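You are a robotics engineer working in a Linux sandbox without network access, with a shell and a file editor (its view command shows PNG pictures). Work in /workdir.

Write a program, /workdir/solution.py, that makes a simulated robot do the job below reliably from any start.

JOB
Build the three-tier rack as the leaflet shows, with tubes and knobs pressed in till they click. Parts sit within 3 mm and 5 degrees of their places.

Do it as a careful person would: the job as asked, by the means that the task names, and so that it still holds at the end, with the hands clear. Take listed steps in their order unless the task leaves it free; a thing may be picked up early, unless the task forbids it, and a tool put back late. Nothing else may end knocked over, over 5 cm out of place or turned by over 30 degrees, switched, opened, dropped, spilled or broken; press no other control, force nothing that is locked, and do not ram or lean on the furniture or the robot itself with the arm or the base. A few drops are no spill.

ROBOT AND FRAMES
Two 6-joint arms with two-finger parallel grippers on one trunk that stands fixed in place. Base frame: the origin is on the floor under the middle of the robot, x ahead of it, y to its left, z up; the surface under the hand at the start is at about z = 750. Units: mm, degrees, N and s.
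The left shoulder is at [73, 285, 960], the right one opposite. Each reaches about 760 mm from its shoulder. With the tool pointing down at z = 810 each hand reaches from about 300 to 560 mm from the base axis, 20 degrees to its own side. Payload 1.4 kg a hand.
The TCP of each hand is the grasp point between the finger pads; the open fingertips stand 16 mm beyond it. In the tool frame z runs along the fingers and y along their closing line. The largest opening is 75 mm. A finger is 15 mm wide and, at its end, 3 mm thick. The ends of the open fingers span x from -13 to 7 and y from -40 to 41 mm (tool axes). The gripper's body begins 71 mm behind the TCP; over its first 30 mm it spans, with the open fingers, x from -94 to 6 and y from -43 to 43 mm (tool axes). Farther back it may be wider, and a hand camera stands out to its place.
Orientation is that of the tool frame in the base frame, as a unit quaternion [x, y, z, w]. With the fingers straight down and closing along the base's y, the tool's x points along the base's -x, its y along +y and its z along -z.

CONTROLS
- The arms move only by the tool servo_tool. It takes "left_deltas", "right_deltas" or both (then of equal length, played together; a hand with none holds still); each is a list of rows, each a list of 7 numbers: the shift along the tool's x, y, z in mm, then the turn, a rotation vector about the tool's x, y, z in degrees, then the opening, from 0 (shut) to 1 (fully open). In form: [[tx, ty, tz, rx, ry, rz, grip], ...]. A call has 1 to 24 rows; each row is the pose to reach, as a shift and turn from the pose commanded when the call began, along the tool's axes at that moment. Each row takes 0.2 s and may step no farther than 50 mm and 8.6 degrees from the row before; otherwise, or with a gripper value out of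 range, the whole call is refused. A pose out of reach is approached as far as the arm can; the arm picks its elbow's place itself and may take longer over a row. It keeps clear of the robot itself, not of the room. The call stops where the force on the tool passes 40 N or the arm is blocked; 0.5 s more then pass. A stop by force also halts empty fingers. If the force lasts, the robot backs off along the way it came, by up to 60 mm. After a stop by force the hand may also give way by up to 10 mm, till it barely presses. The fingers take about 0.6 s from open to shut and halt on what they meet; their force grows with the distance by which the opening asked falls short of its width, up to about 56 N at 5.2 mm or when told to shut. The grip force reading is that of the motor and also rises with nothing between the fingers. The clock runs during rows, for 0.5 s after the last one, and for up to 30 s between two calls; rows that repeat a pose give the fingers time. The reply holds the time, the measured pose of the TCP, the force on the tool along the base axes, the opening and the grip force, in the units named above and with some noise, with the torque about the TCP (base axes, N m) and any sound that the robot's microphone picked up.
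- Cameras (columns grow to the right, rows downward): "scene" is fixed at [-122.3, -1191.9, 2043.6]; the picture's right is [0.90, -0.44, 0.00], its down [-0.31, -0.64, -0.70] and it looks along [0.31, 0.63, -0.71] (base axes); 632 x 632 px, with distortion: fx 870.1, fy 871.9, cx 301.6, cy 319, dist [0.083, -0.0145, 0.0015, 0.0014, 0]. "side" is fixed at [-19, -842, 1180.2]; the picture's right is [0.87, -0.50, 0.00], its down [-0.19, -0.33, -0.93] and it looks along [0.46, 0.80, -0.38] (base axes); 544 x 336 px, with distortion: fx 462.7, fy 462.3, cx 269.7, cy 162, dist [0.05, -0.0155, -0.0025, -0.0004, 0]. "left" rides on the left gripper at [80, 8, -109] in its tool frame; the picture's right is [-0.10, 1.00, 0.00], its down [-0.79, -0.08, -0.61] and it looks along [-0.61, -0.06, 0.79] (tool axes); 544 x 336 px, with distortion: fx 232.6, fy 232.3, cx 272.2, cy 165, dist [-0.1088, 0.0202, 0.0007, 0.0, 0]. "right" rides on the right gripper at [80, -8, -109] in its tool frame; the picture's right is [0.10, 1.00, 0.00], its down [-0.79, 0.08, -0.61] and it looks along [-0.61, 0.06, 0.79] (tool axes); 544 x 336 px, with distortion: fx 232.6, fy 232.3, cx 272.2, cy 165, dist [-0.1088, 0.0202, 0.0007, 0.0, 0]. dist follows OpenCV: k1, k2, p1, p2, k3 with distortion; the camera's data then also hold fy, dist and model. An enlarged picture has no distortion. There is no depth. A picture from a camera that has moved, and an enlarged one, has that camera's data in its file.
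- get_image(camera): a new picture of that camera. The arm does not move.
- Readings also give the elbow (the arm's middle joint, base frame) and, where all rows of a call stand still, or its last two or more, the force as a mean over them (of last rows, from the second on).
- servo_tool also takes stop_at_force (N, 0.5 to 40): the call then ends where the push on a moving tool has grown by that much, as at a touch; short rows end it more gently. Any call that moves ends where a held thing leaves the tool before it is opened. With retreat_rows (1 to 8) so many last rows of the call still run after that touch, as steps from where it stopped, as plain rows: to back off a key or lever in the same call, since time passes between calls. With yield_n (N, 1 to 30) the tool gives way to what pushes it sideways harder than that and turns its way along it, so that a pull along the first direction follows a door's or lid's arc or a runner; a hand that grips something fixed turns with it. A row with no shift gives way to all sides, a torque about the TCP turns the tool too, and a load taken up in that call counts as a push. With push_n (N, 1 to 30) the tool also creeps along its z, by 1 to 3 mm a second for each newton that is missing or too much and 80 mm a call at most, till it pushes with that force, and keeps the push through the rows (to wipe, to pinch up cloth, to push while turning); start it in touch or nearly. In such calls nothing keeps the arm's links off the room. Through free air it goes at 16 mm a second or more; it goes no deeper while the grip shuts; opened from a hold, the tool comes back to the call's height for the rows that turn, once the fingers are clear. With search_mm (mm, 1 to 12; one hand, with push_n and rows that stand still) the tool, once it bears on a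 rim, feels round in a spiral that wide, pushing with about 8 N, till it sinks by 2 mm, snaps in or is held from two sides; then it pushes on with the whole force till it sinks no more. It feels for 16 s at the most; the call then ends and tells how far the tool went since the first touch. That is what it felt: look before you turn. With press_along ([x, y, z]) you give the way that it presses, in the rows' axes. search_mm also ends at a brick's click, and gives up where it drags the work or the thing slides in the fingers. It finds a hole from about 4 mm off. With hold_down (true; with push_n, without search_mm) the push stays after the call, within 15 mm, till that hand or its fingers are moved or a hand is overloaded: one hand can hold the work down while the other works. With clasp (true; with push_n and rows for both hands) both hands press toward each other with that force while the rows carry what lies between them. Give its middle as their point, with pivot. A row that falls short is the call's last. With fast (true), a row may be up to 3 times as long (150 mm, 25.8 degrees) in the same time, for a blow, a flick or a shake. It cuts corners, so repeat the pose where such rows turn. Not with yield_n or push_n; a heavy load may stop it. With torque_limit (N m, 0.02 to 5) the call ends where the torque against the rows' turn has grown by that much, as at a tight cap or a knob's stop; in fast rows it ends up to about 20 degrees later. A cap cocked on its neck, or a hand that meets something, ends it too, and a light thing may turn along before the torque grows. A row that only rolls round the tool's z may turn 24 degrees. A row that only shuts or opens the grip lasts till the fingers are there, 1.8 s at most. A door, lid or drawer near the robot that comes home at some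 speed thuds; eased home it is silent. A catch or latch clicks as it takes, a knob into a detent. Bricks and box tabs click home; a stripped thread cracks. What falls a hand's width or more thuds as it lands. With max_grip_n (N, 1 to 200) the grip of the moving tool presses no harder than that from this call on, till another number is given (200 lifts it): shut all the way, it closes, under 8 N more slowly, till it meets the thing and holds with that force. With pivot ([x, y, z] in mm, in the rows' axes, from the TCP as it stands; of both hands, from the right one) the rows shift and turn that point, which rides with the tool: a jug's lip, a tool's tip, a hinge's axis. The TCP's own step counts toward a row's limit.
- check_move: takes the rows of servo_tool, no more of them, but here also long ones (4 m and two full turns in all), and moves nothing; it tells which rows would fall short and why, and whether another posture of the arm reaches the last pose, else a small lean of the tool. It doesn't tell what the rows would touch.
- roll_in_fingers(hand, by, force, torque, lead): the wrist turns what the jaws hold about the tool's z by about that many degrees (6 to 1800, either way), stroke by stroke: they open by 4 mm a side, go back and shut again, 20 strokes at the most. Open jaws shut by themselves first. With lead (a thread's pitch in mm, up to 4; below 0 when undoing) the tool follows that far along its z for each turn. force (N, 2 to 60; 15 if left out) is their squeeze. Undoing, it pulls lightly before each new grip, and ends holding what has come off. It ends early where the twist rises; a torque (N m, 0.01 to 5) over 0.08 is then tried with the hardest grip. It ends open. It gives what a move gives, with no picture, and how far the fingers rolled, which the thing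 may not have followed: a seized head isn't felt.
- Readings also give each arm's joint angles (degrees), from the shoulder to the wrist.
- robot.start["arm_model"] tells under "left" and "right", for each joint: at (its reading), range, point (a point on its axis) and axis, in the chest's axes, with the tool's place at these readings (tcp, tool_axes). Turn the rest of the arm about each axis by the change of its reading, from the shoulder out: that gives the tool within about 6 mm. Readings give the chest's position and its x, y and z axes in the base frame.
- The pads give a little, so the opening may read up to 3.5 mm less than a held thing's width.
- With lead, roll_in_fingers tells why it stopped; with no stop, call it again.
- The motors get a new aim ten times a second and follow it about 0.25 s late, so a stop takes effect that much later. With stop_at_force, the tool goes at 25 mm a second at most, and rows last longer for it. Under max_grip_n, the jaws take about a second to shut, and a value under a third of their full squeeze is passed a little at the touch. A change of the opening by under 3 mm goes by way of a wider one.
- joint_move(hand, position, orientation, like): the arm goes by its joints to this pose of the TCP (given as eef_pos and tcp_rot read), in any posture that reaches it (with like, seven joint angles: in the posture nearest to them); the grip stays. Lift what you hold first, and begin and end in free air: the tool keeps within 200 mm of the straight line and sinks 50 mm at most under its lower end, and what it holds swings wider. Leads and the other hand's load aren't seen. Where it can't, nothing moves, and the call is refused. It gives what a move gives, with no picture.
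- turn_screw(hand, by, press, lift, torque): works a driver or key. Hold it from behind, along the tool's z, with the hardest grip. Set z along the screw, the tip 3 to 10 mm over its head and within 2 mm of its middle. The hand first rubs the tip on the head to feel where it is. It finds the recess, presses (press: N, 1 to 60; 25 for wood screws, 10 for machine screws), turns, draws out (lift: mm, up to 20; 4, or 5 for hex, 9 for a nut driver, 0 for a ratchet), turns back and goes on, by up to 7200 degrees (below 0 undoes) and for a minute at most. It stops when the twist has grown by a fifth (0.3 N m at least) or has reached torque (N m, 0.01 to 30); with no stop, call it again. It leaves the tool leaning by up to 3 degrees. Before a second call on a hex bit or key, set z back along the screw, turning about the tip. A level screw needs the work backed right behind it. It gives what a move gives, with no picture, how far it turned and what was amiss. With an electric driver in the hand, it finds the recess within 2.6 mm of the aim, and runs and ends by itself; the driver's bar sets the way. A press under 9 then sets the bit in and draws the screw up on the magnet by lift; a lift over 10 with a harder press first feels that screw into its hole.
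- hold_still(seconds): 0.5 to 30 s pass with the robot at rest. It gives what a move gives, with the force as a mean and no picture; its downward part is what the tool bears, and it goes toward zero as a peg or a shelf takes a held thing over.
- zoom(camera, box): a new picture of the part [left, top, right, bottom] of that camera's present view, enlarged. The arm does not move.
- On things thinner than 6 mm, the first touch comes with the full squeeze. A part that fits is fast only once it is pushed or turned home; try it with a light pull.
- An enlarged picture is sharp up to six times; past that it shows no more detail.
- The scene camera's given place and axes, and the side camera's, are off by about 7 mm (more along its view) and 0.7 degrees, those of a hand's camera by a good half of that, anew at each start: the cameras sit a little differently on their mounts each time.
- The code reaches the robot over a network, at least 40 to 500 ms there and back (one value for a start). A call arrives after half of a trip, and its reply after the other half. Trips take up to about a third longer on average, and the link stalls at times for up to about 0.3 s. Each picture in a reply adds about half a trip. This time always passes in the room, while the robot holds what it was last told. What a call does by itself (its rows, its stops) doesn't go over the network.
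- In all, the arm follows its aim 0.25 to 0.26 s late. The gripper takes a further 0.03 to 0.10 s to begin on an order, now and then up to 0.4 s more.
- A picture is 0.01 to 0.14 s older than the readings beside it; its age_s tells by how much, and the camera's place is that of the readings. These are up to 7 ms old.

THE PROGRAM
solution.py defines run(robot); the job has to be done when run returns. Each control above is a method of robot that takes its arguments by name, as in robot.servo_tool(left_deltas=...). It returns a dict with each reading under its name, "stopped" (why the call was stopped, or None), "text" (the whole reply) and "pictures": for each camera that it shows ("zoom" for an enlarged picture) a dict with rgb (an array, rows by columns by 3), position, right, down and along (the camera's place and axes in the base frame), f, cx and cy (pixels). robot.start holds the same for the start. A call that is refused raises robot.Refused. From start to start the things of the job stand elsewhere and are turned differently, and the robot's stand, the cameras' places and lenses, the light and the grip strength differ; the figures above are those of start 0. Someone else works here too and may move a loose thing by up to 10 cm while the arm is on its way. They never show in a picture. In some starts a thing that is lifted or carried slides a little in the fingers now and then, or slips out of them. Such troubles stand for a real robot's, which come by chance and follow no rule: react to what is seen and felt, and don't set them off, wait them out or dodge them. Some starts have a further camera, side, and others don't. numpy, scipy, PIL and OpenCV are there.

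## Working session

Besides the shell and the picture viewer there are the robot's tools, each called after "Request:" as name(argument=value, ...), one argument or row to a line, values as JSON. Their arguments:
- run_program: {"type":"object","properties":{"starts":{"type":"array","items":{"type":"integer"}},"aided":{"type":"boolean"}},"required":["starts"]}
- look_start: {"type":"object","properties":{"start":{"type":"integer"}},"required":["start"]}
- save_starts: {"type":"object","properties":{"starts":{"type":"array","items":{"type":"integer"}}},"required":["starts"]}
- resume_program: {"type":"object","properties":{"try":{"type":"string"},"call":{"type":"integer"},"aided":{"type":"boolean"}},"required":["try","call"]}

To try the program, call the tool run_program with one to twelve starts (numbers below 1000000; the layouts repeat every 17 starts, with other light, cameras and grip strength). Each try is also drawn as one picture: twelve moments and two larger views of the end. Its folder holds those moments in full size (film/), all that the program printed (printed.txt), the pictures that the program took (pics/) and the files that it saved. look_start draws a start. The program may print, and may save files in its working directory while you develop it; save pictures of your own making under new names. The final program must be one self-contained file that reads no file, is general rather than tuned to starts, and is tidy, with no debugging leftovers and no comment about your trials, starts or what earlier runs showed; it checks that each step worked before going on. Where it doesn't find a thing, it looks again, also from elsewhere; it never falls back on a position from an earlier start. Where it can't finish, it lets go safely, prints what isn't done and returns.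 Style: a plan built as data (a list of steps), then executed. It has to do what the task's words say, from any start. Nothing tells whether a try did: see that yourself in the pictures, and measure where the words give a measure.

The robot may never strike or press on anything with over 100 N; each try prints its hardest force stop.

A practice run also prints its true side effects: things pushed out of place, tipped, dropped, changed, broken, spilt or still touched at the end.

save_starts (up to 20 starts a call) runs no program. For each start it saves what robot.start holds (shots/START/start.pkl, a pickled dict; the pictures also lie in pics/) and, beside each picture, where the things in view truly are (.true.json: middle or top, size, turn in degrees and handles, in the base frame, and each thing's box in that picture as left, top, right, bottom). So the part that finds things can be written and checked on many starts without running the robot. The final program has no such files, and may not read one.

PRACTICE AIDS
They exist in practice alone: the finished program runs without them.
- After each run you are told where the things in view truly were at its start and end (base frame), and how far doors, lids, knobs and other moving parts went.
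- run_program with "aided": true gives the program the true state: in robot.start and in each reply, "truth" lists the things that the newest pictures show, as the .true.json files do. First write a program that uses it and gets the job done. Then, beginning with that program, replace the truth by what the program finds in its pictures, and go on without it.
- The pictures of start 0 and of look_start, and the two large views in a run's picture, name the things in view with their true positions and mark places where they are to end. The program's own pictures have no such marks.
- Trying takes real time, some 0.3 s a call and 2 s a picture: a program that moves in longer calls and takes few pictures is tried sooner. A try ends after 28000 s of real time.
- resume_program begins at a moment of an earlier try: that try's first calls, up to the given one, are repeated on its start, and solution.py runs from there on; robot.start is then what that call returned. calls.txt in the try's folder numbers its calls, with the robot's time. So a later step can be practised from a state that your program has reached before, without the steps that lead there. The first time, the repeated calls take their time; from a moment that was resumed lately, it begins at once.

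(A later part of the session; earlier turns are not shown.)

```bash
cd /workdir && cat src/g_bench.py
```

```text
# ---------------------------------------------------------------- the bench: what stands where, and looking for it

LOOSE_DRIFT = spread(2, 2, 1, 0.3, 0.3, 1.2)
RACK_DRIFT = spread(1.5, 1.5, 0.4, 0.15, 0.15, 0.8)
HELD_DRIFT = spread(1.5, 0.3, 1.5, 0.5, 1.2, 0.5)
SEATED_DOUBT = spread(0.4, 0.4, 0.4, 0.3, 0.3, 0.3)
SURVEY = [(8, 260, 985, -4), (52, 240, 985, -4), (36, 420, 985, 9), (-4, 420, 985, 12), (-36, 340, 985, 2),
          (-35, 180, 985, -8)]   # inward, out, height, lean
PARKED = (-15, 240, 1000, 25)
BENCH, MAP_CELL = ((160, 730), (-560, 720)), 5
PROPPED_UP = [ry(angle) for angle in (0, 30, -30)]  # a round part that has fallen may lean on an edge
GOOD_FIT, SURE_FIT = 0.48, 0.63
WIDER_SEARCHES = [(1, 1, 0), (11, 0, 0), (11, 0, 7), (11, 0, -7), (11, 1, 0), (11, 0, 15), (11, 0, -15), (11, 2, 0),
                  (11, 0, 25), (11, 0, -25)]   # added drift, rank of the match to start from, turn

Rating = namedtuple("Rating", "merit quality states")   # of a fit; the merit is less the farther it is from what was expected


class Part(Node):
    """A part that is loose, held by a hand, or seated on a tray."""

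    def __init__(self, kind, pose):
        self.kind, self.shape = kind, kind.shape
        self.set_loose(pose)

    def set_loose(self, pose):
        kind = self.kind
        self.pose, self.parent, self.seat = pose, None, None
        self.fall = max(kind.falls * int(pose[2, 2] < 0.7), key=lambda fall: fall.pose[2, :3] @ pose[2, :3], default=None)
        self.cov = spread(7, 7, 5, 14, 14, 10) if self.fall else spread(7, 7, kind.ground[1], kind.wobble, kind.wobble, 5)
        self.drift, self.lay = LOOSE_DRIFT, pose

    def set_held(self, hand, pose):
        """In the fingers it can slide and turn about the grasp point."""
        lever = np.eye(6)
        lever[:3, 3:] = np.cross(np.eye(3), pose[:3, 3]).T * RAD
        self.lay, self.pose, self.parent, self.seat = self.world(), pose, hand, None
        self.drift = lever @ HELD_DRIFT @ lever.T
        self.cov = 3 * self.drift

    def set_seated(self, goal):
        self.pose, self.parent, self.seat = goal.pose, goal.tray, goal
        self.cov, self.drift = SEATED_DOUBT, 0.0

    def swivel(self, angle):
        """Turn it about the fingers' closing line if it is held, or else about the vertical."""
        self.pose = ry(angle) @ self.pose if self.parent else nudge(self.pose, [0, 0, 0, 0, 0, angle])

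    def attitude(self):
        """The very way in which a fallen part lies, or lay before it was taken."""
        return self.fall._replace(pose=laid(self.shape, self.lay if self.parent else self.pose))

    def in_block(self):
        return self.kind is TUBE and self.parent is None and self.fall is None

    def middle(self):
        return apply(self.world(), self.shape.middle)

    def corners(self, margin=0.0):
        corners = self.shape.bounds.corners
        return apply(self.world(), corners + margin * np.sign(corners - self.shape.middle))

    def bottom(self):
        return apply(self.world(), self.shape.corners)[:, 2].min()

    @property
    def sunk_to(self):
        """A tube that stands loose has its stub hidden in the block."""
        return self.pose[2, 3] - 1 if self.in_block() else -math.inf


def grid(xs, ys, cell, heights):
    return np.array(np.meshgrid(np.arange(*xs, cell), np.arange(*ys, cell), heights), float).reshape(3, -1).T


class Bench:
    def __init__(self, robot):
        self.arms = [Arm(robot, "left"), Arm(robot, "right")]
        self.parts, self.lost, self.phantoms, self.may_lie = [], [], [], {KNOB}
        self.fixtures, self.space, self.block = np.zeros((0, 3)), None, None
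        self.floor = TABLE + 115    # nothing is known below this till the bench has been surveyed
        self.furniture = furniture(box((470, 540), (-355, -145)))

    def other(self, arm):
        return self.arms[arm is self.arms[0]]

    def room(self, without=(), bystander=None):
        clouds = [apply(p.world(), p.shape.cloud) for p in self.parts if p not in without]
        spheres = bystander and np.vstack(arm_spheres(bystander.side, bystander.q))
        return Room(np.vstack([self.fixtures, *clouds]), self.floor, self.furniture, spheres)

    # ---- getting about

    def travel(self, arm, goal):
        """Go to a posture by a clear way; the other arm is sent aside if it is in the way."""
        arm.forget_look()
        load, opening = arm.load(), arm.opening if arm.held else max(arm.opening, arm.grip)
        for last_try in (False, True):
            room = self.room([arm.held], self.other(arm))
            in_the_way = Room(room.cloud[:0], 0, [], room.bystander).clearance(arm, goal, opening, load) < 10
            way = None if in_the_way and not last_try else room.route(arm, goal, opening, load)
            if way:
                return arm.follow(way, 30 if arm.held else 42)
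            if last_try or norm(goal - posture(arm.side, *PARKED)) < 1:
                raise Trouble(f"there is no clear way for the {arm.name} hand")
            self.park(self.other(arm))

    def park(self, arm):
        goal = posture(arm.side, *PARKED)
        if np.abs(goal - arm.aim).max() > 1:
            self.travel(arm, goal)

    # ---- looking

    def view(self, arm, points=None):
        picture = arm.photograph(points)
        grippers = arm.solids()[:5] + self.other(arm).solids()
        view = View(picture, arm.hand, arm.mount, grippers, None if points is None else arm.balance)
        if points is None:
            arm.balance = (arm.balance[0] if arm.balance else view.cast, view.grey)
        return view

    def fit(self, views, *groups, helpers=(), least=GOOD_FIT):
        """Fit groups of parts to the views, and say whether each group is recognised.

        Unless they are plainly where they were expected, the best of several wider searches counts.
        """
        parts = [*itertools.chain(*groups), *helpers]
        movers = list(dict.fromkeys(part.lineage()[-1] if part.seat else part for part in parts))
        first = Fit(views, parts, self.parts)

        def rate(fit):
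            quality = min(fit.quality(*group) for group in groups)
            return Rating(quality - np.clip(0.012 * (first.surprise() - 4), 0, 0.1), quality, snapshot(fit.nodes))

        best = rate(first)
        if best.quality > max(least, SURE_FIT) and first.surprise() < 4:
            return True
        for widen, rank, turn in WIDER_SEARCHES:
            restore(first.before)
            for mover in movers:
                mover.cov = mover.cov + widen * mover.drift
            movers[0].swivel(turn)
            rating = rate(Fit(views, parts, self.parts, rank))
            if rating.merit > best.merit + 0.02:
                best = rating
            elif best.quality > SURE_FIT and rating.merit > best.merit - 0.02:
                break
        restore(best.states if best.quality > least else first.before)
        return best.quality > least

    def discover(self, arm, view, kind, postures, places, count):
        """New parts of a kind in a whole view, each confirmed in an enlarged picture."""
        def convincing(view, part, turns, least):
            start, results = snapshot([part, arm.hand]), []
            for turn in turns:
                restore(start)
                part.pose = part.pose @ turn
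                fit = Fit([view], [part], self.parts + found)
                results.append((fit.quality(part) * (fit.shown(part) > 0.55), snapshot(fit.nodes)))
            quality, best = max(results, key=lambda result: result[0])
            restore(best)
            part.set_loose(part.pose)
            return quality > least and colour_share(view, part) > 0.4 and self.plausible(part, found)

        found = []
        for _, pose in sightings(view, kind, postures, places, 2 * count + 6):
            part, hand = Part(kind, pose), snapshot([arm.hand])
            if len(found) < count and self.plausible(part, found) and convincing(view, part, [np.eye(4)], 0.25):
                restore(hand)
                turns = PROPPED_UP if part.fall and not kind.period else kind.lookalikes
                if convincing(self.view(arm, part.corners(14)), part, turns, kind.convincing):
                    found.append(part)
            restore(hand)
        return found

    def plausible(self, part, others):
        """Whether a part can be there: on the bench, not in the place of another, and not where one was felt for in vain."""
        def coincides(other):
            apart = 28 if other.kind is part.kind else min(0.9 * other.shape.radius, part.shape.radius, 30)
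            return norm(other.middle() - part.middle()) < apart

        grounded = -9 < part.bottom() - TABLE < 30 or not all(arm.calibrated for arm in self.arms)
        in_vain = sum(coincides(p) for p in self.phantoms if p.kind is part.kind and p.fall is part.fall)
        return grounded and self.on_bench(part) and in_vain < 2 and not any(map(coincides, self.parts + others))

    def on_bench(self, part):
        """The block of tubes shows where the table's edge is, and where alone tubes stand."""
        ray = np.zeros(2) if self.block is None else (part.middle() - self.block)[:2]
        return norm(ray) < 170 if part.in_block() else ray[0] > -310

    def missing(self, kind):
        return kind.count - sum(part.kind is kind for part in self.parts)

    def scan(self, arm, kinds, around=None, thorough=True):
        """Take one whole picture and note the parts in it that are still missing; if thorough, fallen ones too."""
        view = self.view(arm)
        centre, reach = (view.pose()[:2, 3], 400) if around is None else (around[:2], 140)
        for kind, lying in itertools.product(kinds, (False, True)):
            if self.missing(kind) and (not lying or thorough and kind in self.may_lie and kind.falls):
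                step, places = int(np.clip(600 / kind.shape.radius, 6, 15)), grid(*BENCH, kind.cell, TABLE + kind.ground[0])
                postures = [pose for fall in (kind.falls if lying else [None]) for pose in kind.postures(step, fall)]
                places = places[norm(places[:, :2] - centre) < reach]
                self.parts += self.discover(arm, view, kind, postures, places, self.missing(kind))
        view.hand, view.contours = Node(arm.hand.pose, arm.hand.cov), None
        return view

    def tour(self, arms, turn=0):
        """Take each arm through the survey postures, turned by so many degrees; yields the arm at each."""
        for arm in arms:
            for inward, out, height, lean in SURVEY:
                choices = [posture(arm.side, inward + turn, out - back, height + rise, lean + rise / 4)
                           for rise in (0, 50, 100) for back in (0, 30, 60, 90)]
                clear = (q for q in choices if joint_room(q) > 1 and self.room().clearance(arm, q, FULL_OPENING) > ROOMY)
                if (q := next(clear, None)) is not None:
                    self.travel(arm, q)
                    yield arm
            self.park(arm)

    def search(self, kinds, turns=(0, -14, 14)):
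        """Look about till nothing of these kinds is missing."""
        for turn in turns:
            stops = self.tour(self.arms, turn)
            while any(self.missing(kind) for kind in kinds) and (arm := next(stops, None)):
                self.scan(arm, kinds)

    def lose(self, part):
        self.parts.remove(part)
        self.lost.append(part)
        self.may_lie.add(part.kind)

    def locate(self, arm, part):
        """Measure a loose part from where the hand is. If it has gone, look for it round about."""
        if self.fit([self.view(arm, part.corners(16))], [part], least=part.kind.convincing - 0.04):
            return part
        self.lose(part)
        before = list(self.parts)
        self.scan(arm, [part.kind], part.middle())
        found = [p for p in self.parts if p not in before]
        if not found:
            raise Trouble(f"the {part.kind.name} is not where it was")
        return found[0]

    def find_rack(self, arm, tray):
        """Look round about for one of the rack's trays, and take the whole rack to be where that is seen."""
        kind, root, expected = tray.kind, tray.lineage()[-1], tray.world()
        places = grid(*np.add.outer(expected[:2, 3], (-130, 131)), kind.cell, expected[2, 3] - kind.stand)
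        for _, pose in sightings(self.view(arm), kind, kind.postures(6), places, 3):
            before = snapshot([root])
            twin = pose if pose[:3, 0] @ expected[:3, 0] > 0 else pose @ rz(180)
            root.pose, root.cov = twin @ inv(expected) @ root.pose, spread(7, 7, 1, 0.5, 0.5, 5)
            if self.fit([self.view(arm, tray.corners(16))], [tray], least=SURE_FIT):
                return
            restore(before)

    # ---- calibration

    def calibrate(self):
        """Find each camera's place from its own fingers, and the joints' bias from views of the green tray."""
        for arm in self.arms:
            self.find_mount(arm, self.view(arm))
        self.park(self.arms[1])
        for _ in range(4):
            try:
                return self.find_bias()
            except Trouble as trouble:
                print("Calibrating again:", trouble)
                self.parts = []
        raise Trouble("the arms could not be calibrated")

    def find_mount(self, arm, view):
        fingers = Node(np.eye(4), spread(4, 4, 4, 0.3, 0.3, 0.3), parent=Node(np.eye(4), np.eye(6) * 1e-6))
        fingers.shape, fingers.sunk_to = fingers_shape(arm.opening), -math.inf
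        view.hand, view.mount, view.grippers = fingers.parent, arm.nominal_mount, []
        if Fit([view], [fingers]).quality(fingers) > 0.6:
            arm.mount = inv(fingers.pose) @ arm.nominal_mount

    def varied_postures(self, arm, target, count):
        """Postures as unlike each other as may be, from which the camera sees the target clear of the fingers."""
        heading, sight = bearing(target - arm_base(arm.side)), (arm.mount @ rx(19))[:3, 2]
        choices = []
        for turn, lean, roll, distance in itertools.product((0, -25, 25, -50, 50), (15, 0, 30), (0, -20, 20), (300, 350)):
            axes = pointing(heading + turn, lean) @ rx(roll)
            tool = move(*(target - apply(axes, arm.mount[:3, 3] + distance * sight))) @ axes
            q = inverse(arm.side, tool)
            if strain(q) < 3 and self.room().clearance(arm, q, FULL_OPENING) > ROOMY:
                choices.append(q)
        chosen = choices[:1]
        while len(chosen) < min(count, len(choices)):
            chosen.append(max(choices, key=lambda q: min(norm(q - other) for other in chosen)))
        return chosen[:1] + sorted(chosen[1:], key=lambda q: q[5])

    def find_bias(self):
        """The left arm looks first and last, which shows that the tray has stayed where it was."""
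        self.scan(self.arms[0], [GREEN])
        self.search([GREEN])
        if self.missing(GREEN):
            raise Trouble("the green tray is nowhere to be seen")
        sights = []
        for arm, share in zip([*self.arms, self.arms[0]], (slice(5), slice(6), slice(-1, None))):
            self.park(self.other(arm))
            for q in self.varied_postures(arm, self.parts[0].middle(), 6)[share]:
                self.travel(arm, q)
                if not any(a is arm for a, _, _ in sights):
                    self.find_mount(arm, self.view(arm, apply(arm.hand.pose, box((7,), (-55, 55), (-35, 25)))))
                self.parts[0].cov = spread(7, 7, 7, 2.5, 2.5, 2.5)
                tray = self.locate(arm, self.parts[0])
                sights.append((arm, arm.reading, inv(arm.hand.pose) @ tray.pose))
                misfits = self.solve_bias(sights, tray)
        if not all(arm.calibrated for arm in self.arms) or (misfits > 5).sum() > 1 or misfits[-1] > 5:
            raise Trouble("the views of the green tray disagree")

    def solve_bias(self, sights, tray):
        """Set biases and footings so that all sights agree on one tray, level on the table. Gives their misfits."""
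        posts, doubt = [(*post, 0) for post in POSTS], np.r_[np.tile(np.r_[BIAS_DOUBT, FOOTING_DOUBT], 2), [100] * 6]

        def unpack(x):
            return {arm: (own[:6], nudge(base, own[6:]) @ inv(base)) for arm, own in zip(self.arms, x[:24].reshape(2, 12))
                    for base in [move(*arm_base(arm.side))]}

        def misfits(x):
            pose, errors, result = nudge(tray.pose, x[24:]), unpack(x), []
            for arm, reading, seen in sights:
                world = errors[arm][1] @ forward(arm.side, reading + errors[arm][0]) @ seen
                twin = pose if world[:3, 0] @ pose[:3, 0] > 0 else pose @ rz(180)
                shift, turn = np.split(offset(world, twin), 2)
                result.append(np.r_[shift, 4 * turn])
            return np.array(result), apply(pose, posts)[:, 2] - TABLE - GREEN.stand

        def residuals(scaled):
            scatter, heights = misfits(scaled * doubt)
            scatter /= (1 + (norm(scatter)[:, None] / 3) ** 2) ** 0.3
            return np.r_[scatter.ravel(), np.arctan(heights / 2) * 8, scaled]

        x = least_squares(residuals, np.zeros(30), x_scale="jac", ftol=1e-4).x * doubt
        scatter = misfits(x)[0]
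        tray.pose = nudge(tray.pose, x[24:])
        for arm, (bias, footing) in unpack(x).items():
            arm.aim, arm.bias, arm.footing = arm.aim + bias - arm.bias, bias, footing
            arm.calibrated = sum(a is arm for a, _, _ in sights) >= 4
            arm.forget_look()
        return norm(scatter)

    # ---- the survey

    def survey(self):
        """Find all parts, what they stand in, and the bare table."""
        views = []
        for arm in self.tour(self.arms[::-1]):
            views.append(self.scan(arm, KINDS, thorough=False))
            self.note_block()
        self.search(KINDS, turns=(-14,))
        self.note_block()
        self.floor = TABLE + 55
        self.note_stands()
        self.map_table(views)

    def note_block(self):
        places = [part.pose[:3, 3] for part in self.parts if part.in_block()]
        if len(places) > 2:
            self.block = np.median(places, 0)
            self.parts = [part for part in self.parts if self.on_bench(part)]
        if not self.missing(TUBE):
            self.furniture = furniture([np.mean(places, 0)[:2]])

    def note_stands(self):
        """The tubes stand in a block and each divider in a holder."""
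        stands = {TUBE: ((-82, 25), (-28, 29), 0), DIVIDER: ((-20, 21), (-9, 10), 11)}
        tops = [grid(*stands[part.kind][:2], 6, stands[part.kind][2]) + part.pose[:3, 3]
                for part in self.parts if part.kind in stands]
        tops = np.vstack([self.fixtures, *tops])
        self.fixtures = tops[np.unique(np.round(tops[:, :2] / 6), axis=0, return_index=True)[1]]

    def map_table(self, views):
        """For each point of the table, the distance to the nearest one that is not bare or just under a loose part."""
        points = grid(*BENCH, MAP_CELL, TABLE)
        votes = np.zeros(len(points))
        for view in views:
            pixels = view.project(points)
            clear = view.clear_of([(part.shape.bounds, part.world()) for part in self.parts] + view.grippers)
            verdict = sample(clear * (2 * view.likeness(TABLE_COLOUR) - 1), pixels[None].astype(np.float32))[0]
            votes += verdict * view.lens.covers(pixels) * (norm(points[:, :2] - view.pose()[:2, 3]) < 400)
        for part in self.parts:
            if part.bottom() < TABLE + 5 and part.kind in (GREEN, CUP, KNOB):
                votes += 0.3 * (solid_gap(part.shape.bounds, apply(inv(part.world()), points)) < 45)
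        bare = cv2.medianBlur((votes > 0.2).astype(np.uint8).reshape(-1, len(range(*BENCH[0], MAP_CELL))), 5)
        self.space = MAP_CELL * cv2.distanceTransform(np.pad(bare, 1), cv2.DIST_L2, 5)[1:-1, 1:-1]

    def bare_around(self, points):
        """How far the bare table extends round each of these points."""
        cells = np.rint((points[..., :2] - [BENCH[0][0], BENCH[1][0]]) / MAP_CELL).astype(int)
        columns, rows = np.moveaxis(np.clip(cells, 0, np.array(self.space.shape[::-1]) - 1), -1, 0)
        return self.space[rows, columns]
```

```bash
cd /workdir && cat src/h_plan.py src/i_fitting.py
```

```text
# ---------------------------------------------------------------- choosing grasps, places and viewpoints

HOVER = 65.0        # height from which a part is measured, and to which it is lifted
APPROACH = 25.0     # gap at which a part arrives over its seat
HANDY, AWKWARD, LOST_CAUSE = 6.0, 9.0, 30.0     # costs of a move

Option = namedtuple("Option", "cost part arm grasp goal regrip", defaults=[None])   # regrip: the grasp to change to at the goal


class Goal(namedtuple("Goal", "pose tray")):
    """Where a part is to go: a pose in the frame of a tray, or on the bare table if there is no tray."""

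    def world(self):
        return self.tray.world() @ self.pose if self.tray else self.pose

    def over(self, kind, gap, aside=0.0):
        """The pose of a part whose entry points are this far over their place."""
        return self.world() @ move(-aside, 0, kind.depth + gap)

    def arrival(self, kind):
        return self.over(kind, APPROACH, 1.8 * kind.aside) if self.tray else move(z=HOVER) @ self.pose

    def end(self, kind):
        """Its pose, and the shift from there to where a part arrives."""
        return self.world(), np.rint(self.arrival(kind) - self.world())[:3, 3]


def by_cost(options):
    return min(filter(None, options), key=lambda option: option.cost, default=None)


def cheapest(choices, surcharge):
    """The best of (cost, ...) choices once a surcharge is added, which is only worked out for the promising ones."""
    best = (math.inf,)
    for cost, *rest in sorted(choices, key=lambda choice: choice[0]):
        if cost >= best[0]:
            break
        cost += surcharge(*rest)
        if cost < best[0]:
            best = (cost, *rest)
    return best if best[0] < math.inf else None


def remembered(function):
    """Spare a function of (arm, tool pose, numbers) from working the same case twice."""
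    results = {}

    def recall(arm, tool, *numbers):
        key = (arm, np.rint(tool * 50).astype(int).tobytes(), numbers)
        if key not in results:
            results[key] = function(arm, tool, *numbers)
        return results[key]
    return recall


class Planner:
    """Weighs the ways to move one part by how strained the arm is and how crowded the hand."""

    def __init__(self, part, room):
        self.part, self.room = part, room._replace(floor=TABLE + (-6 if part.fall else 8))
        self.effort, self.crowding = remembered(self.effort), remembered(self.crowding)

    def effort(self, arm, tool, *lift):
        worst = strain(arm.reach(tool)) if tool[2, 2] < -0.6 else math.inf
        for shift in {lift, (0, 0, lift[2])} if worst < math.inf else ():
            worst = max(worst, strain(arm.reach(move(*shift) @ tool)))
        return worst if worst == math.inf else worst + excess(tool[0, 3], 600, 60) + 3 * arm.setbacks_near(tool)

    def crowding(self, arm, tool, opening, *lift):
        gap = math.inf
        for share in (0, 1 / 3, 1):
            q = arm.reach(move(*np.multiply(lift, share)) @ tool)
            gap = min(gap, -1 if q is None else self.room.clearance(arm, q, opening))
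            if gap < 1.5:
                return math.inf
        return excess(14, gap, 5)

    def holds(self, arms):
        """The pairs (arm, grasp) that have the part, or can take it where it is."""
        part = self.part
        holds = [(arm, arm.hold()) for arm in arms if arm.held is part]
        grasps = lying_grasps(part.attitude()) if part.fall else part.kind.grasps
        return holds or self.able(arms, grasps, [Goal(part.world(), None)])

    def able(self, arms, grasps, goals):
        """The pairs (arm, grasp) that reach one of the goals."""
        ends = [goal.end(self.part.kind) for goal in goals]
        return [(arm, grasp) for arm, grasp in itertools.product(arms, grasps)
                if any(self.effort(arm, pose @ grasp.pose, *lift) < math.inf for pose, lift in ends)]

    def best(self, holds, start, goals, roughly=False):
        """The best option from a start (None if the part is in hand) to one of the goals, or None."""
        ends, choices = [(goal, *goal.end(self.part.kind)) for goal in goals], []
        for arm, grasp in holds:
            cost = grasp.cost + (0 if start is None else self.effort(arm, start @ grasp.pose, 0, 0, HOVER))
            if cost < math.inf:
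                choices += [(cost + self.effort(arm, pose @ grasp.pose, *lift), arm, grasp, goal, pose, lift)
                            for goal, pose, lift in ends]

        def surcharge(arm, grasp, _, pose, lift):
            cost = 0 if start is None else self.crowding(arm, start @ grasp.pose, grasp.opening, 0, 0, HOVER)
            return cost if cost == math.inf else cost + self.crowding(arm, pose @ grasp.pose, grasp.release, *lift)

        best = cheapest(choices, (lambda *_: 0) if roughly else surcharge)
        return best and Option(best[0], self.part, *best[1:4])

    def direct(self, arms, goals):
        """The best way straight to one of the goals, with the part as it stands or as it is held."""
        return self.best(self.holds(arms), self.start(), goals)

    def start(self):
        return None if self.part.parent else self.part.world()

    def detour(self, arms, places, later, goals, fall=None):
        """The best way to stand or lay it at one of these places, counting in how the later planner gets on to the goals."""
        kind, start = self.part.kind, self.start()
        holds = [(arm, grasp) for arm, grasp in self.holds(arms)
                 if start is None or self.crowding(arm, start @ grasp.pose, grasp.opening, 0, 0, HOVER) < math.inf]
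        later_holds = later.able(arms, lying_grasps(fall) if fall else kind.grasps, goals)
        twins = [inv(fall.pose) @ self.part.attitude().pose] if fall else kind.twins()

        def weigh(rest, roughly=False):
            option = self.best(holds, start, [Goal(rest @ twin, None) for twin in twins], roughly)
            onward = option and later.best(later_holds, rest, goals, roughly)
            return option and option._replace(cost=option.cost / 2 + (onward.cost if onward else LOST_CAUSE))

        rests = [move(*place) @ posture for place in places for posture in kind.postures(30, fall)]
        rough = [(option.cost, i) for i, rest in enumerate(rests) if (option := weigh(rest, True))]
        best = None
        for cost, i in sorted(rough)[:60]:
            if best is None or cost < best.cost - 0.5:
                best = by_cost([best, weigh(rests[i])])
        return best

    def regrip(self, arms, places, goals):
        """The best way to stand it between the fingers at one of these places, and to take it there at another lean."""
        kind, options = self.part.kind, []
        for rest in table_goals(kind, places):
            if down := self.direct(arms, [rest]):
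                holds = [(down.arm, grasp) for grasp in kind.grasps if grasp.pose[:3, 1] @ down.grasp.pose[:3, 1] > 0]
                if onward := self.best(holds, rest.pose, goals):
                    options.append(down._replace(cost=down.cost / 2 + onward.cost, regrip=onward.grasp))
        return by_cost(options)


def rack_cloud(site, knobs=True):
    """Points all over the rack as it will stand."""
    trays = [apply(site @ move(z=tier * TIER), tray.shape.cloud) for tier, tray in enumerate(TRAYS)]
    pegs = [apply(site @ move(z=tier * TIER) @ seat, kind.shape.cloud)
            for tier, kind in enumerate([TUBE, TUBE] + [KNOB] * knobs) for seat in kind.seats]
    return np.vstack(trays + pegs)


def seat_goals(kind, tray, taken=()):
    """For each free seat the goals that fill it. Pegs begin far from the right arm; cups near it, where only it reaches."""
    free = [seat for seat in kind.seats if all(norm(seat[:3, 3] - part.pose[:3, 3]) > 10 for part in taken)]
    free.sort(key=lambda seat: norm((tray.world() @ seat)[:2, 3] - arm_base(-1)[:2]), reverse=kind is not CUP)
    return [[Goal(seat @ twin, tray) for twin in kind.twins()] for seat in free]


def table_goals(kind, places):
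    return [Goal(move(*place) @ move(z=kind.stand) @ rz(angle), None) for place in places for angle in range(0, 360, 30)]


def top_tray(site):
    return Node(site @ move(z=2 * TIER), None)


def choose_site(bench, tray):
    """The place for the green tray: on bare table, broadside to the right arm, in reach of both and clear of other parts."""
    sites = [move(*place) @ rz(yaw) for place in grid((250, 441), (-150, 221), 10, TABLE + GREEN.stand)
             for yaw in range(0, 180, 15)]
    sites = np.array([tray.world()] + sites)
    posts, outline = (np.einsum("sij,pj->spi", sites, np.c_[points, np.zeros(len(points)), np.ones(len(points))])
                      for points in (POSTS, list(itertools.product(np.linspace(-90, 90, 9), (-48, 0, 48)))))
    bare = bench.bare_around(outline).min(1)
    cost = excess(28, bare, 8) + 50 * (bare < 14) + excess(235, posts[..., 0].min(1), 10) + 1.0 * (np.arange(len(sites)) > 0)
    rays = sites[:, :2, 3] - arm_base(-1)[:2]
    cost += excess(np.arcsin(np.abs((rays * sites[:, :2, 0]).sum(1)) / norm(rays)) / RAD, 10, 14)
    for arm, unit in zip(bench.arms, (50, 28)):
        cost += excess(norm(posts[..., :2] - arm_base(arm.side)[:2]).max(1), 460, unit)
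    for part in bench.parts:
        if part is not tray:
            rays = apply(part.world(), part.shape.corners[::max(1, len(part.shape.corners) // 30)]) - sites[:, None, :3, 3]
            local = np.einsum("spi,sij->spj", rays, sites[:, :3, :2])
            gap = norm(np.maximum(np.abs(local) - [97, 55], 0)).min(1)
            cost += np.minimum(excess(60, gap, 25), 1.5) if part.kind in (CUP, KNOB) else excess(70, gap, 22)
    empty = Room(np.zeros((0, 3)), TABLE, [], None)
    dividers = [Planner(part, empty) for part in bench.parts if part.kind is DIVIDER]

    def surcharge(site):
        """The top tier is the farthest reach."""
        cup = Planner(Part(CUP, site), empty._replace(cloud=rack_cloud(site)))
        cups = [cup.best(cup.able(bench.arms, CUP.grasps, goals), None, goals) for goals in seat_goals(CUP, top_tray(site))]
        divider = by_cost(planner.direct(bench.arms, *seat_goals(DIVIDER, top_tray(site))) for planner in dividers)
        return max(divider.cost if divider else AWKWARD, *(option.cost if option else 2 * LOST_CAUSE for option in cups)) / 2

    return cheapest([(cost[i], sites[i]) for i in np.argsort(cost)[:200]], surcharge)[1]


def free_places(bench, part, cloud):
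    """Places on the bare table with room for a part, well apart from each other, the roomiest first."""
    places = grid((230, 621), (-450, 600), 15, TABLE)
    size = norm(part.shape.corners[:, :2] - part.shape.middle[:2]).max()
    places = places[bench.bare_around(places) > size + 8]
    gaps = KDTree(cloud[:, :2]).query(places[:, :2])[0] - size
    chosen = []
    for i in np.argsort(-np.minimum(gaps, 70) + np.abs(places[:, :2] - (400, 0)) @ (0.1, 0.05)):
        if gaps[i] > 20 and all(norm(places[i] - place) > 45 for place in chosen):
            chosen.append(places[i])
    return chosen


def viewpoint(bench, watcher, worker, postures, points, screens):
    """A posture from which the watcher sees these points across the worker's own line of sight, or None."""
    target, eye = points.mean(0), (worker.hand.pose @ worker.mount)[:3, 3]
    heading = bearing(target - arm_base(watcher.side))
    room = bench.room()._replace(bystander=np.vstack([spheres for q in postures for spheres in arm_spheres(worker.side, q)]))
    screens = screens + worker.solids()
    choices = []
    for turn, lean, aside, over in itertools.product(range(-80, 81, 20), range(-14, 59, 12), (0, -20, 20, -38, 38), (20, 6)):
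        axes, sight = pointing(heading + turn, lean), (watcher.mount @ rx(over) @ ry(aside))[:3, 2]
        ray = apply(axes, sight)
        across = angle_between(ray * [1, 1, 0], (target - eye) * [1, 1, 0])
        cost = ((across - 90) / 35) ** 2 + abs(aside) / 50 + ((angle_between(ray, -UP) - 52) / 16) ** 2 + (20 - over) / 30
        for distance in (220, 260, 300, 350, 410):
            q = watcher.reach(move(*(target - apply(axes, watcher.mount[:3, 3] + distance * sight))) @ axes)
            if strain(q) < 5:
                choices.append((cost + 0.5 * strain(q) + distance / 80 + norm(q - watcher.aim) / 150, q))

    def surcharge(q):
        if room.clearance(watcher, q, watcher.opening) < 25:
            return math.inf
        tool = watcher.pose_at(q)
        own = [(solid, tool @ pose) for solid, pose in gripper_solids(watcher.opening)[:5]]
        unseen = ~watcher.lens.covers(watcher.lens.pixels(apply(inv(tool @ watcher.mount), points)), 12)
        return 8 * (unseen | hidden(points, (tool @ watcher.mount)[:3, 3], screens + own, -3)).mean()

    best = cheapest(choices, surcharge)


# ---------------------------------------------------------------- putting a part into its seat

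PRESS_FORCES = (7, 11, 15, 19, 24, 29)
DITHER = [(0, 0), (0, 0), (-0.6, 0), (0.6, 0), (0, 0.6), (0, -0.6)]


class Fitting:
    """One go at seating the part in an arm's hand, with the other hand's camera watching from the side if it can."""

    def __init__(self, bench, arm, goal):
        self.bench, self.arm, self.goal = bench, arm, goal
        self.part, self.kind = arm.held, arm.held.kind
        self.eyes, self.aim = [arm], np.zeros(2)

    def tool(self, gap, aside=0.0):
        """The tool's pose that has the entry points this far over where they are aimed."""
        return self.goal.over(self.kind, gap, aside) @ move(*self.aim) @ inv(self.part.pose)

    def watch(self):
        """Measure the part against its seat. Gives how far each entry point is from where it has to end."""
        bench, part, kind, tray = self.bench, self.part, self.kind, self.goal.tray
        pegs = [p for p in bench.parts if p.parent is tray and p.kind is TUBE and kind in TRAYS]
        around = apply(self.goal.world(), kind.entry[:, None] + box(*[(-28, 28)] * 3)).reshape(-1, 3)
        views = [bench.view(arm, np.vstack([part.corners(10), around])) for arm in self.eyes]
        if not bench.fit(views, [part], pegs or [tray], helpers=[tray] * bool(pegs)):
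            raise Trouble(f"the {kind.name} and its seat are not both to be seen")
        for arm in self.eyes:
            arm.trust_look()
        return apply(inv(self.goal.world()) @ part.world(), kind.entry) - kind.entry

    def arrive(self):
        bench, arm, kind, watcher = self.bench, self.arm, self.kind, self.bench.other(self.arm)
        bench.travel(arm, arm.joints(self.goal.arrival(kind) @ inv(self.part.pose)))
        arm.check_hold()
        points = np.vstack([apply(self.goal.over(kind, gap), kind.entry) for gap in (0, 6, 14, 25)])
        screens = solids_of(p for p in bench.parts if p not in (self.part, self.goal.tray) and not (kind in TRAYS and p.seat))
        watcher.forget_look()
        place = viewpoint(bench, watcher, arm, [arm.q, arm.joints(self.tool(-kind.depth))], points, screens)
        if place is None:
            bench.park(watcher)
        else:
            bench.travel(watcher, place)
            self.eyes = bench.arms
        try:
            self.watch()
        except Trouble:
            bench.find_rack(bench.other(arm) if place is not None else arm, self.goal.tray)
            raise

    def line_up(self):
        """Bring the entry points just over their place, correcting by sight. Gives their height."""
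        kind = self.kind
        for tries in range(5):
            self.arm.run_up(self.tool(10 if kind.aside else 4, kind.aside))
            error = self.watch()
            if (np.abs(error[:, :2] + [kind.aside, 0] - self.aim) < (0.8 + 0.15 * tries) * kind.leeway).all():
                break
        return error[:, 2].mean()

    def move_in(self):
        """Bring a part that was lined up beside its seat in sideways, till it leans on the tray."""
        for gap, beyond in ((13, 2), (16, 4), (20, 6)):
            self.arm.slide(self.tool(gap, self.kind.aside / 2), self.tool(gap, -beyond), pace=3)
            if self.watch()[:, 0].min() > -self.kind.leeway[0]:
                return
        raise Trouble(f"the {self.kind.name} does not get to the tray")

    def enter(self):
        """Lower it gently. Where it rests on an edge instead, aim the other way next time."""
        arm, kind = self.arm, self.kind
        for dither in DITHER:
            self.aim = np.clip(self.aim + dither, -2, 2)
            height, probe = self.line_up(), min(12, 0.55 * kind.depth)
            arm.heard = False
            if kind.aside:
                self.move_in()
                arm.slide(self.tool(-probe, -1.5), pace=3)
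            else:
                arm.sink(-self.goal.world()[:3, 2], height - kind.depth + probe)
            error = self.watch()
            if error[:, 2].max() < kind.depth - 2.5 and np.abs(error[:, :2]).max() < 3.5:
                return
            self.aim -= 0.6 * error[:, :2].mean(0)
            arm.slide(self.tool(6), pace=5)
        raise Trouble(f"the {kind.name} does not go in")

    def press(self):
        """Push ever harder till the click is heard, and say whether it was."""
        arm, kind = self.arm, self.kind
        arm.slide(self.tool(-kind.depth), pace=4)
        for force in PRESS_FORCES:
            if arm.heard or (self.tool(-kind.depth) - arm.hand.pose)[2, 3] > 4:
                break
            arm.push(-force * self.goal.world()[:3, 2], apply(self.part.world(), kind.entry[0]))
        arm.relax()
        return arm.heard

    def press_home(self):
        """Without a click the fingertips may have come down on the post, so it is gripped higher for a second try."""
        arm = self.arm
        if self.press():
            return
        self.watch()
        arm.let_go()
        arm.slide(move(z=3.5) @ self.part.world() @ arm.grasp.pose, pace=3)
        arm.settle(1.0)
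        if not arm.take(self.part, arm.grasp):
            raise Trouble(f"the fingers did not close on the {self.kind.name}")
        self.watch()
        if not self.press():
            raise Trouble(f"the {self.kind.name} did not click")

    def lower_home(self):
        """Lower it all the way; where it is free to be off to one side, lift it a little and centre it."""
        kind = self.kind
        for tries in range(4):
            self.arm.slide(self.tool(-kind.depth - 2), pace=4)
            error = self.watch()
            height, sideways = error[:, 2].max(), error[:, 1].mean()
            if kind.aside and abs(sideways) > 1.2 + 0.2 * tries and tries < 3:
                self.aim[1] -= 0.7 * sideways
                self.arm.slide(self.tool(4 - kind.depth), pace=3)
            elif height < 2 + tries:
                return
        raise Trouble(f"the {kind.name} does not go all the way in")

    def verify(self):
        """Measure the part once it has been let go. If it is not in its place it counts as loose."""
        part = self.part
        part.set_seated(self.goal)
        part.cov = spread(1.5, 1.5, 1.5, 1.5, 1.5, 1.5)
        try:
            self.watch()
            change = offset(*(pose @ move(*part.shape.middle) for pose in (part.pose, self.goal.pose)))
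            if not part.kind.clicks and (norm(change[:3]) > 2.6 or norm(change[3:]) > 4.5):
                raise Trouble(f"the {part.kind.name} does not sit in its place")
        except Trouble:
            if not part.kind.clicks:
                part.set_loose(part.world())
                raise

    def run(self):
        with self.arm.heading_for(self.goal.world() @ inv(self.part.pose)):
            self.arrive()
            self.enter()
            (self.press_home if self.kind.clicks else self.lower_home)()
        self.arm.let_go()
        self.arm.rise(45)
        self.verify()
```

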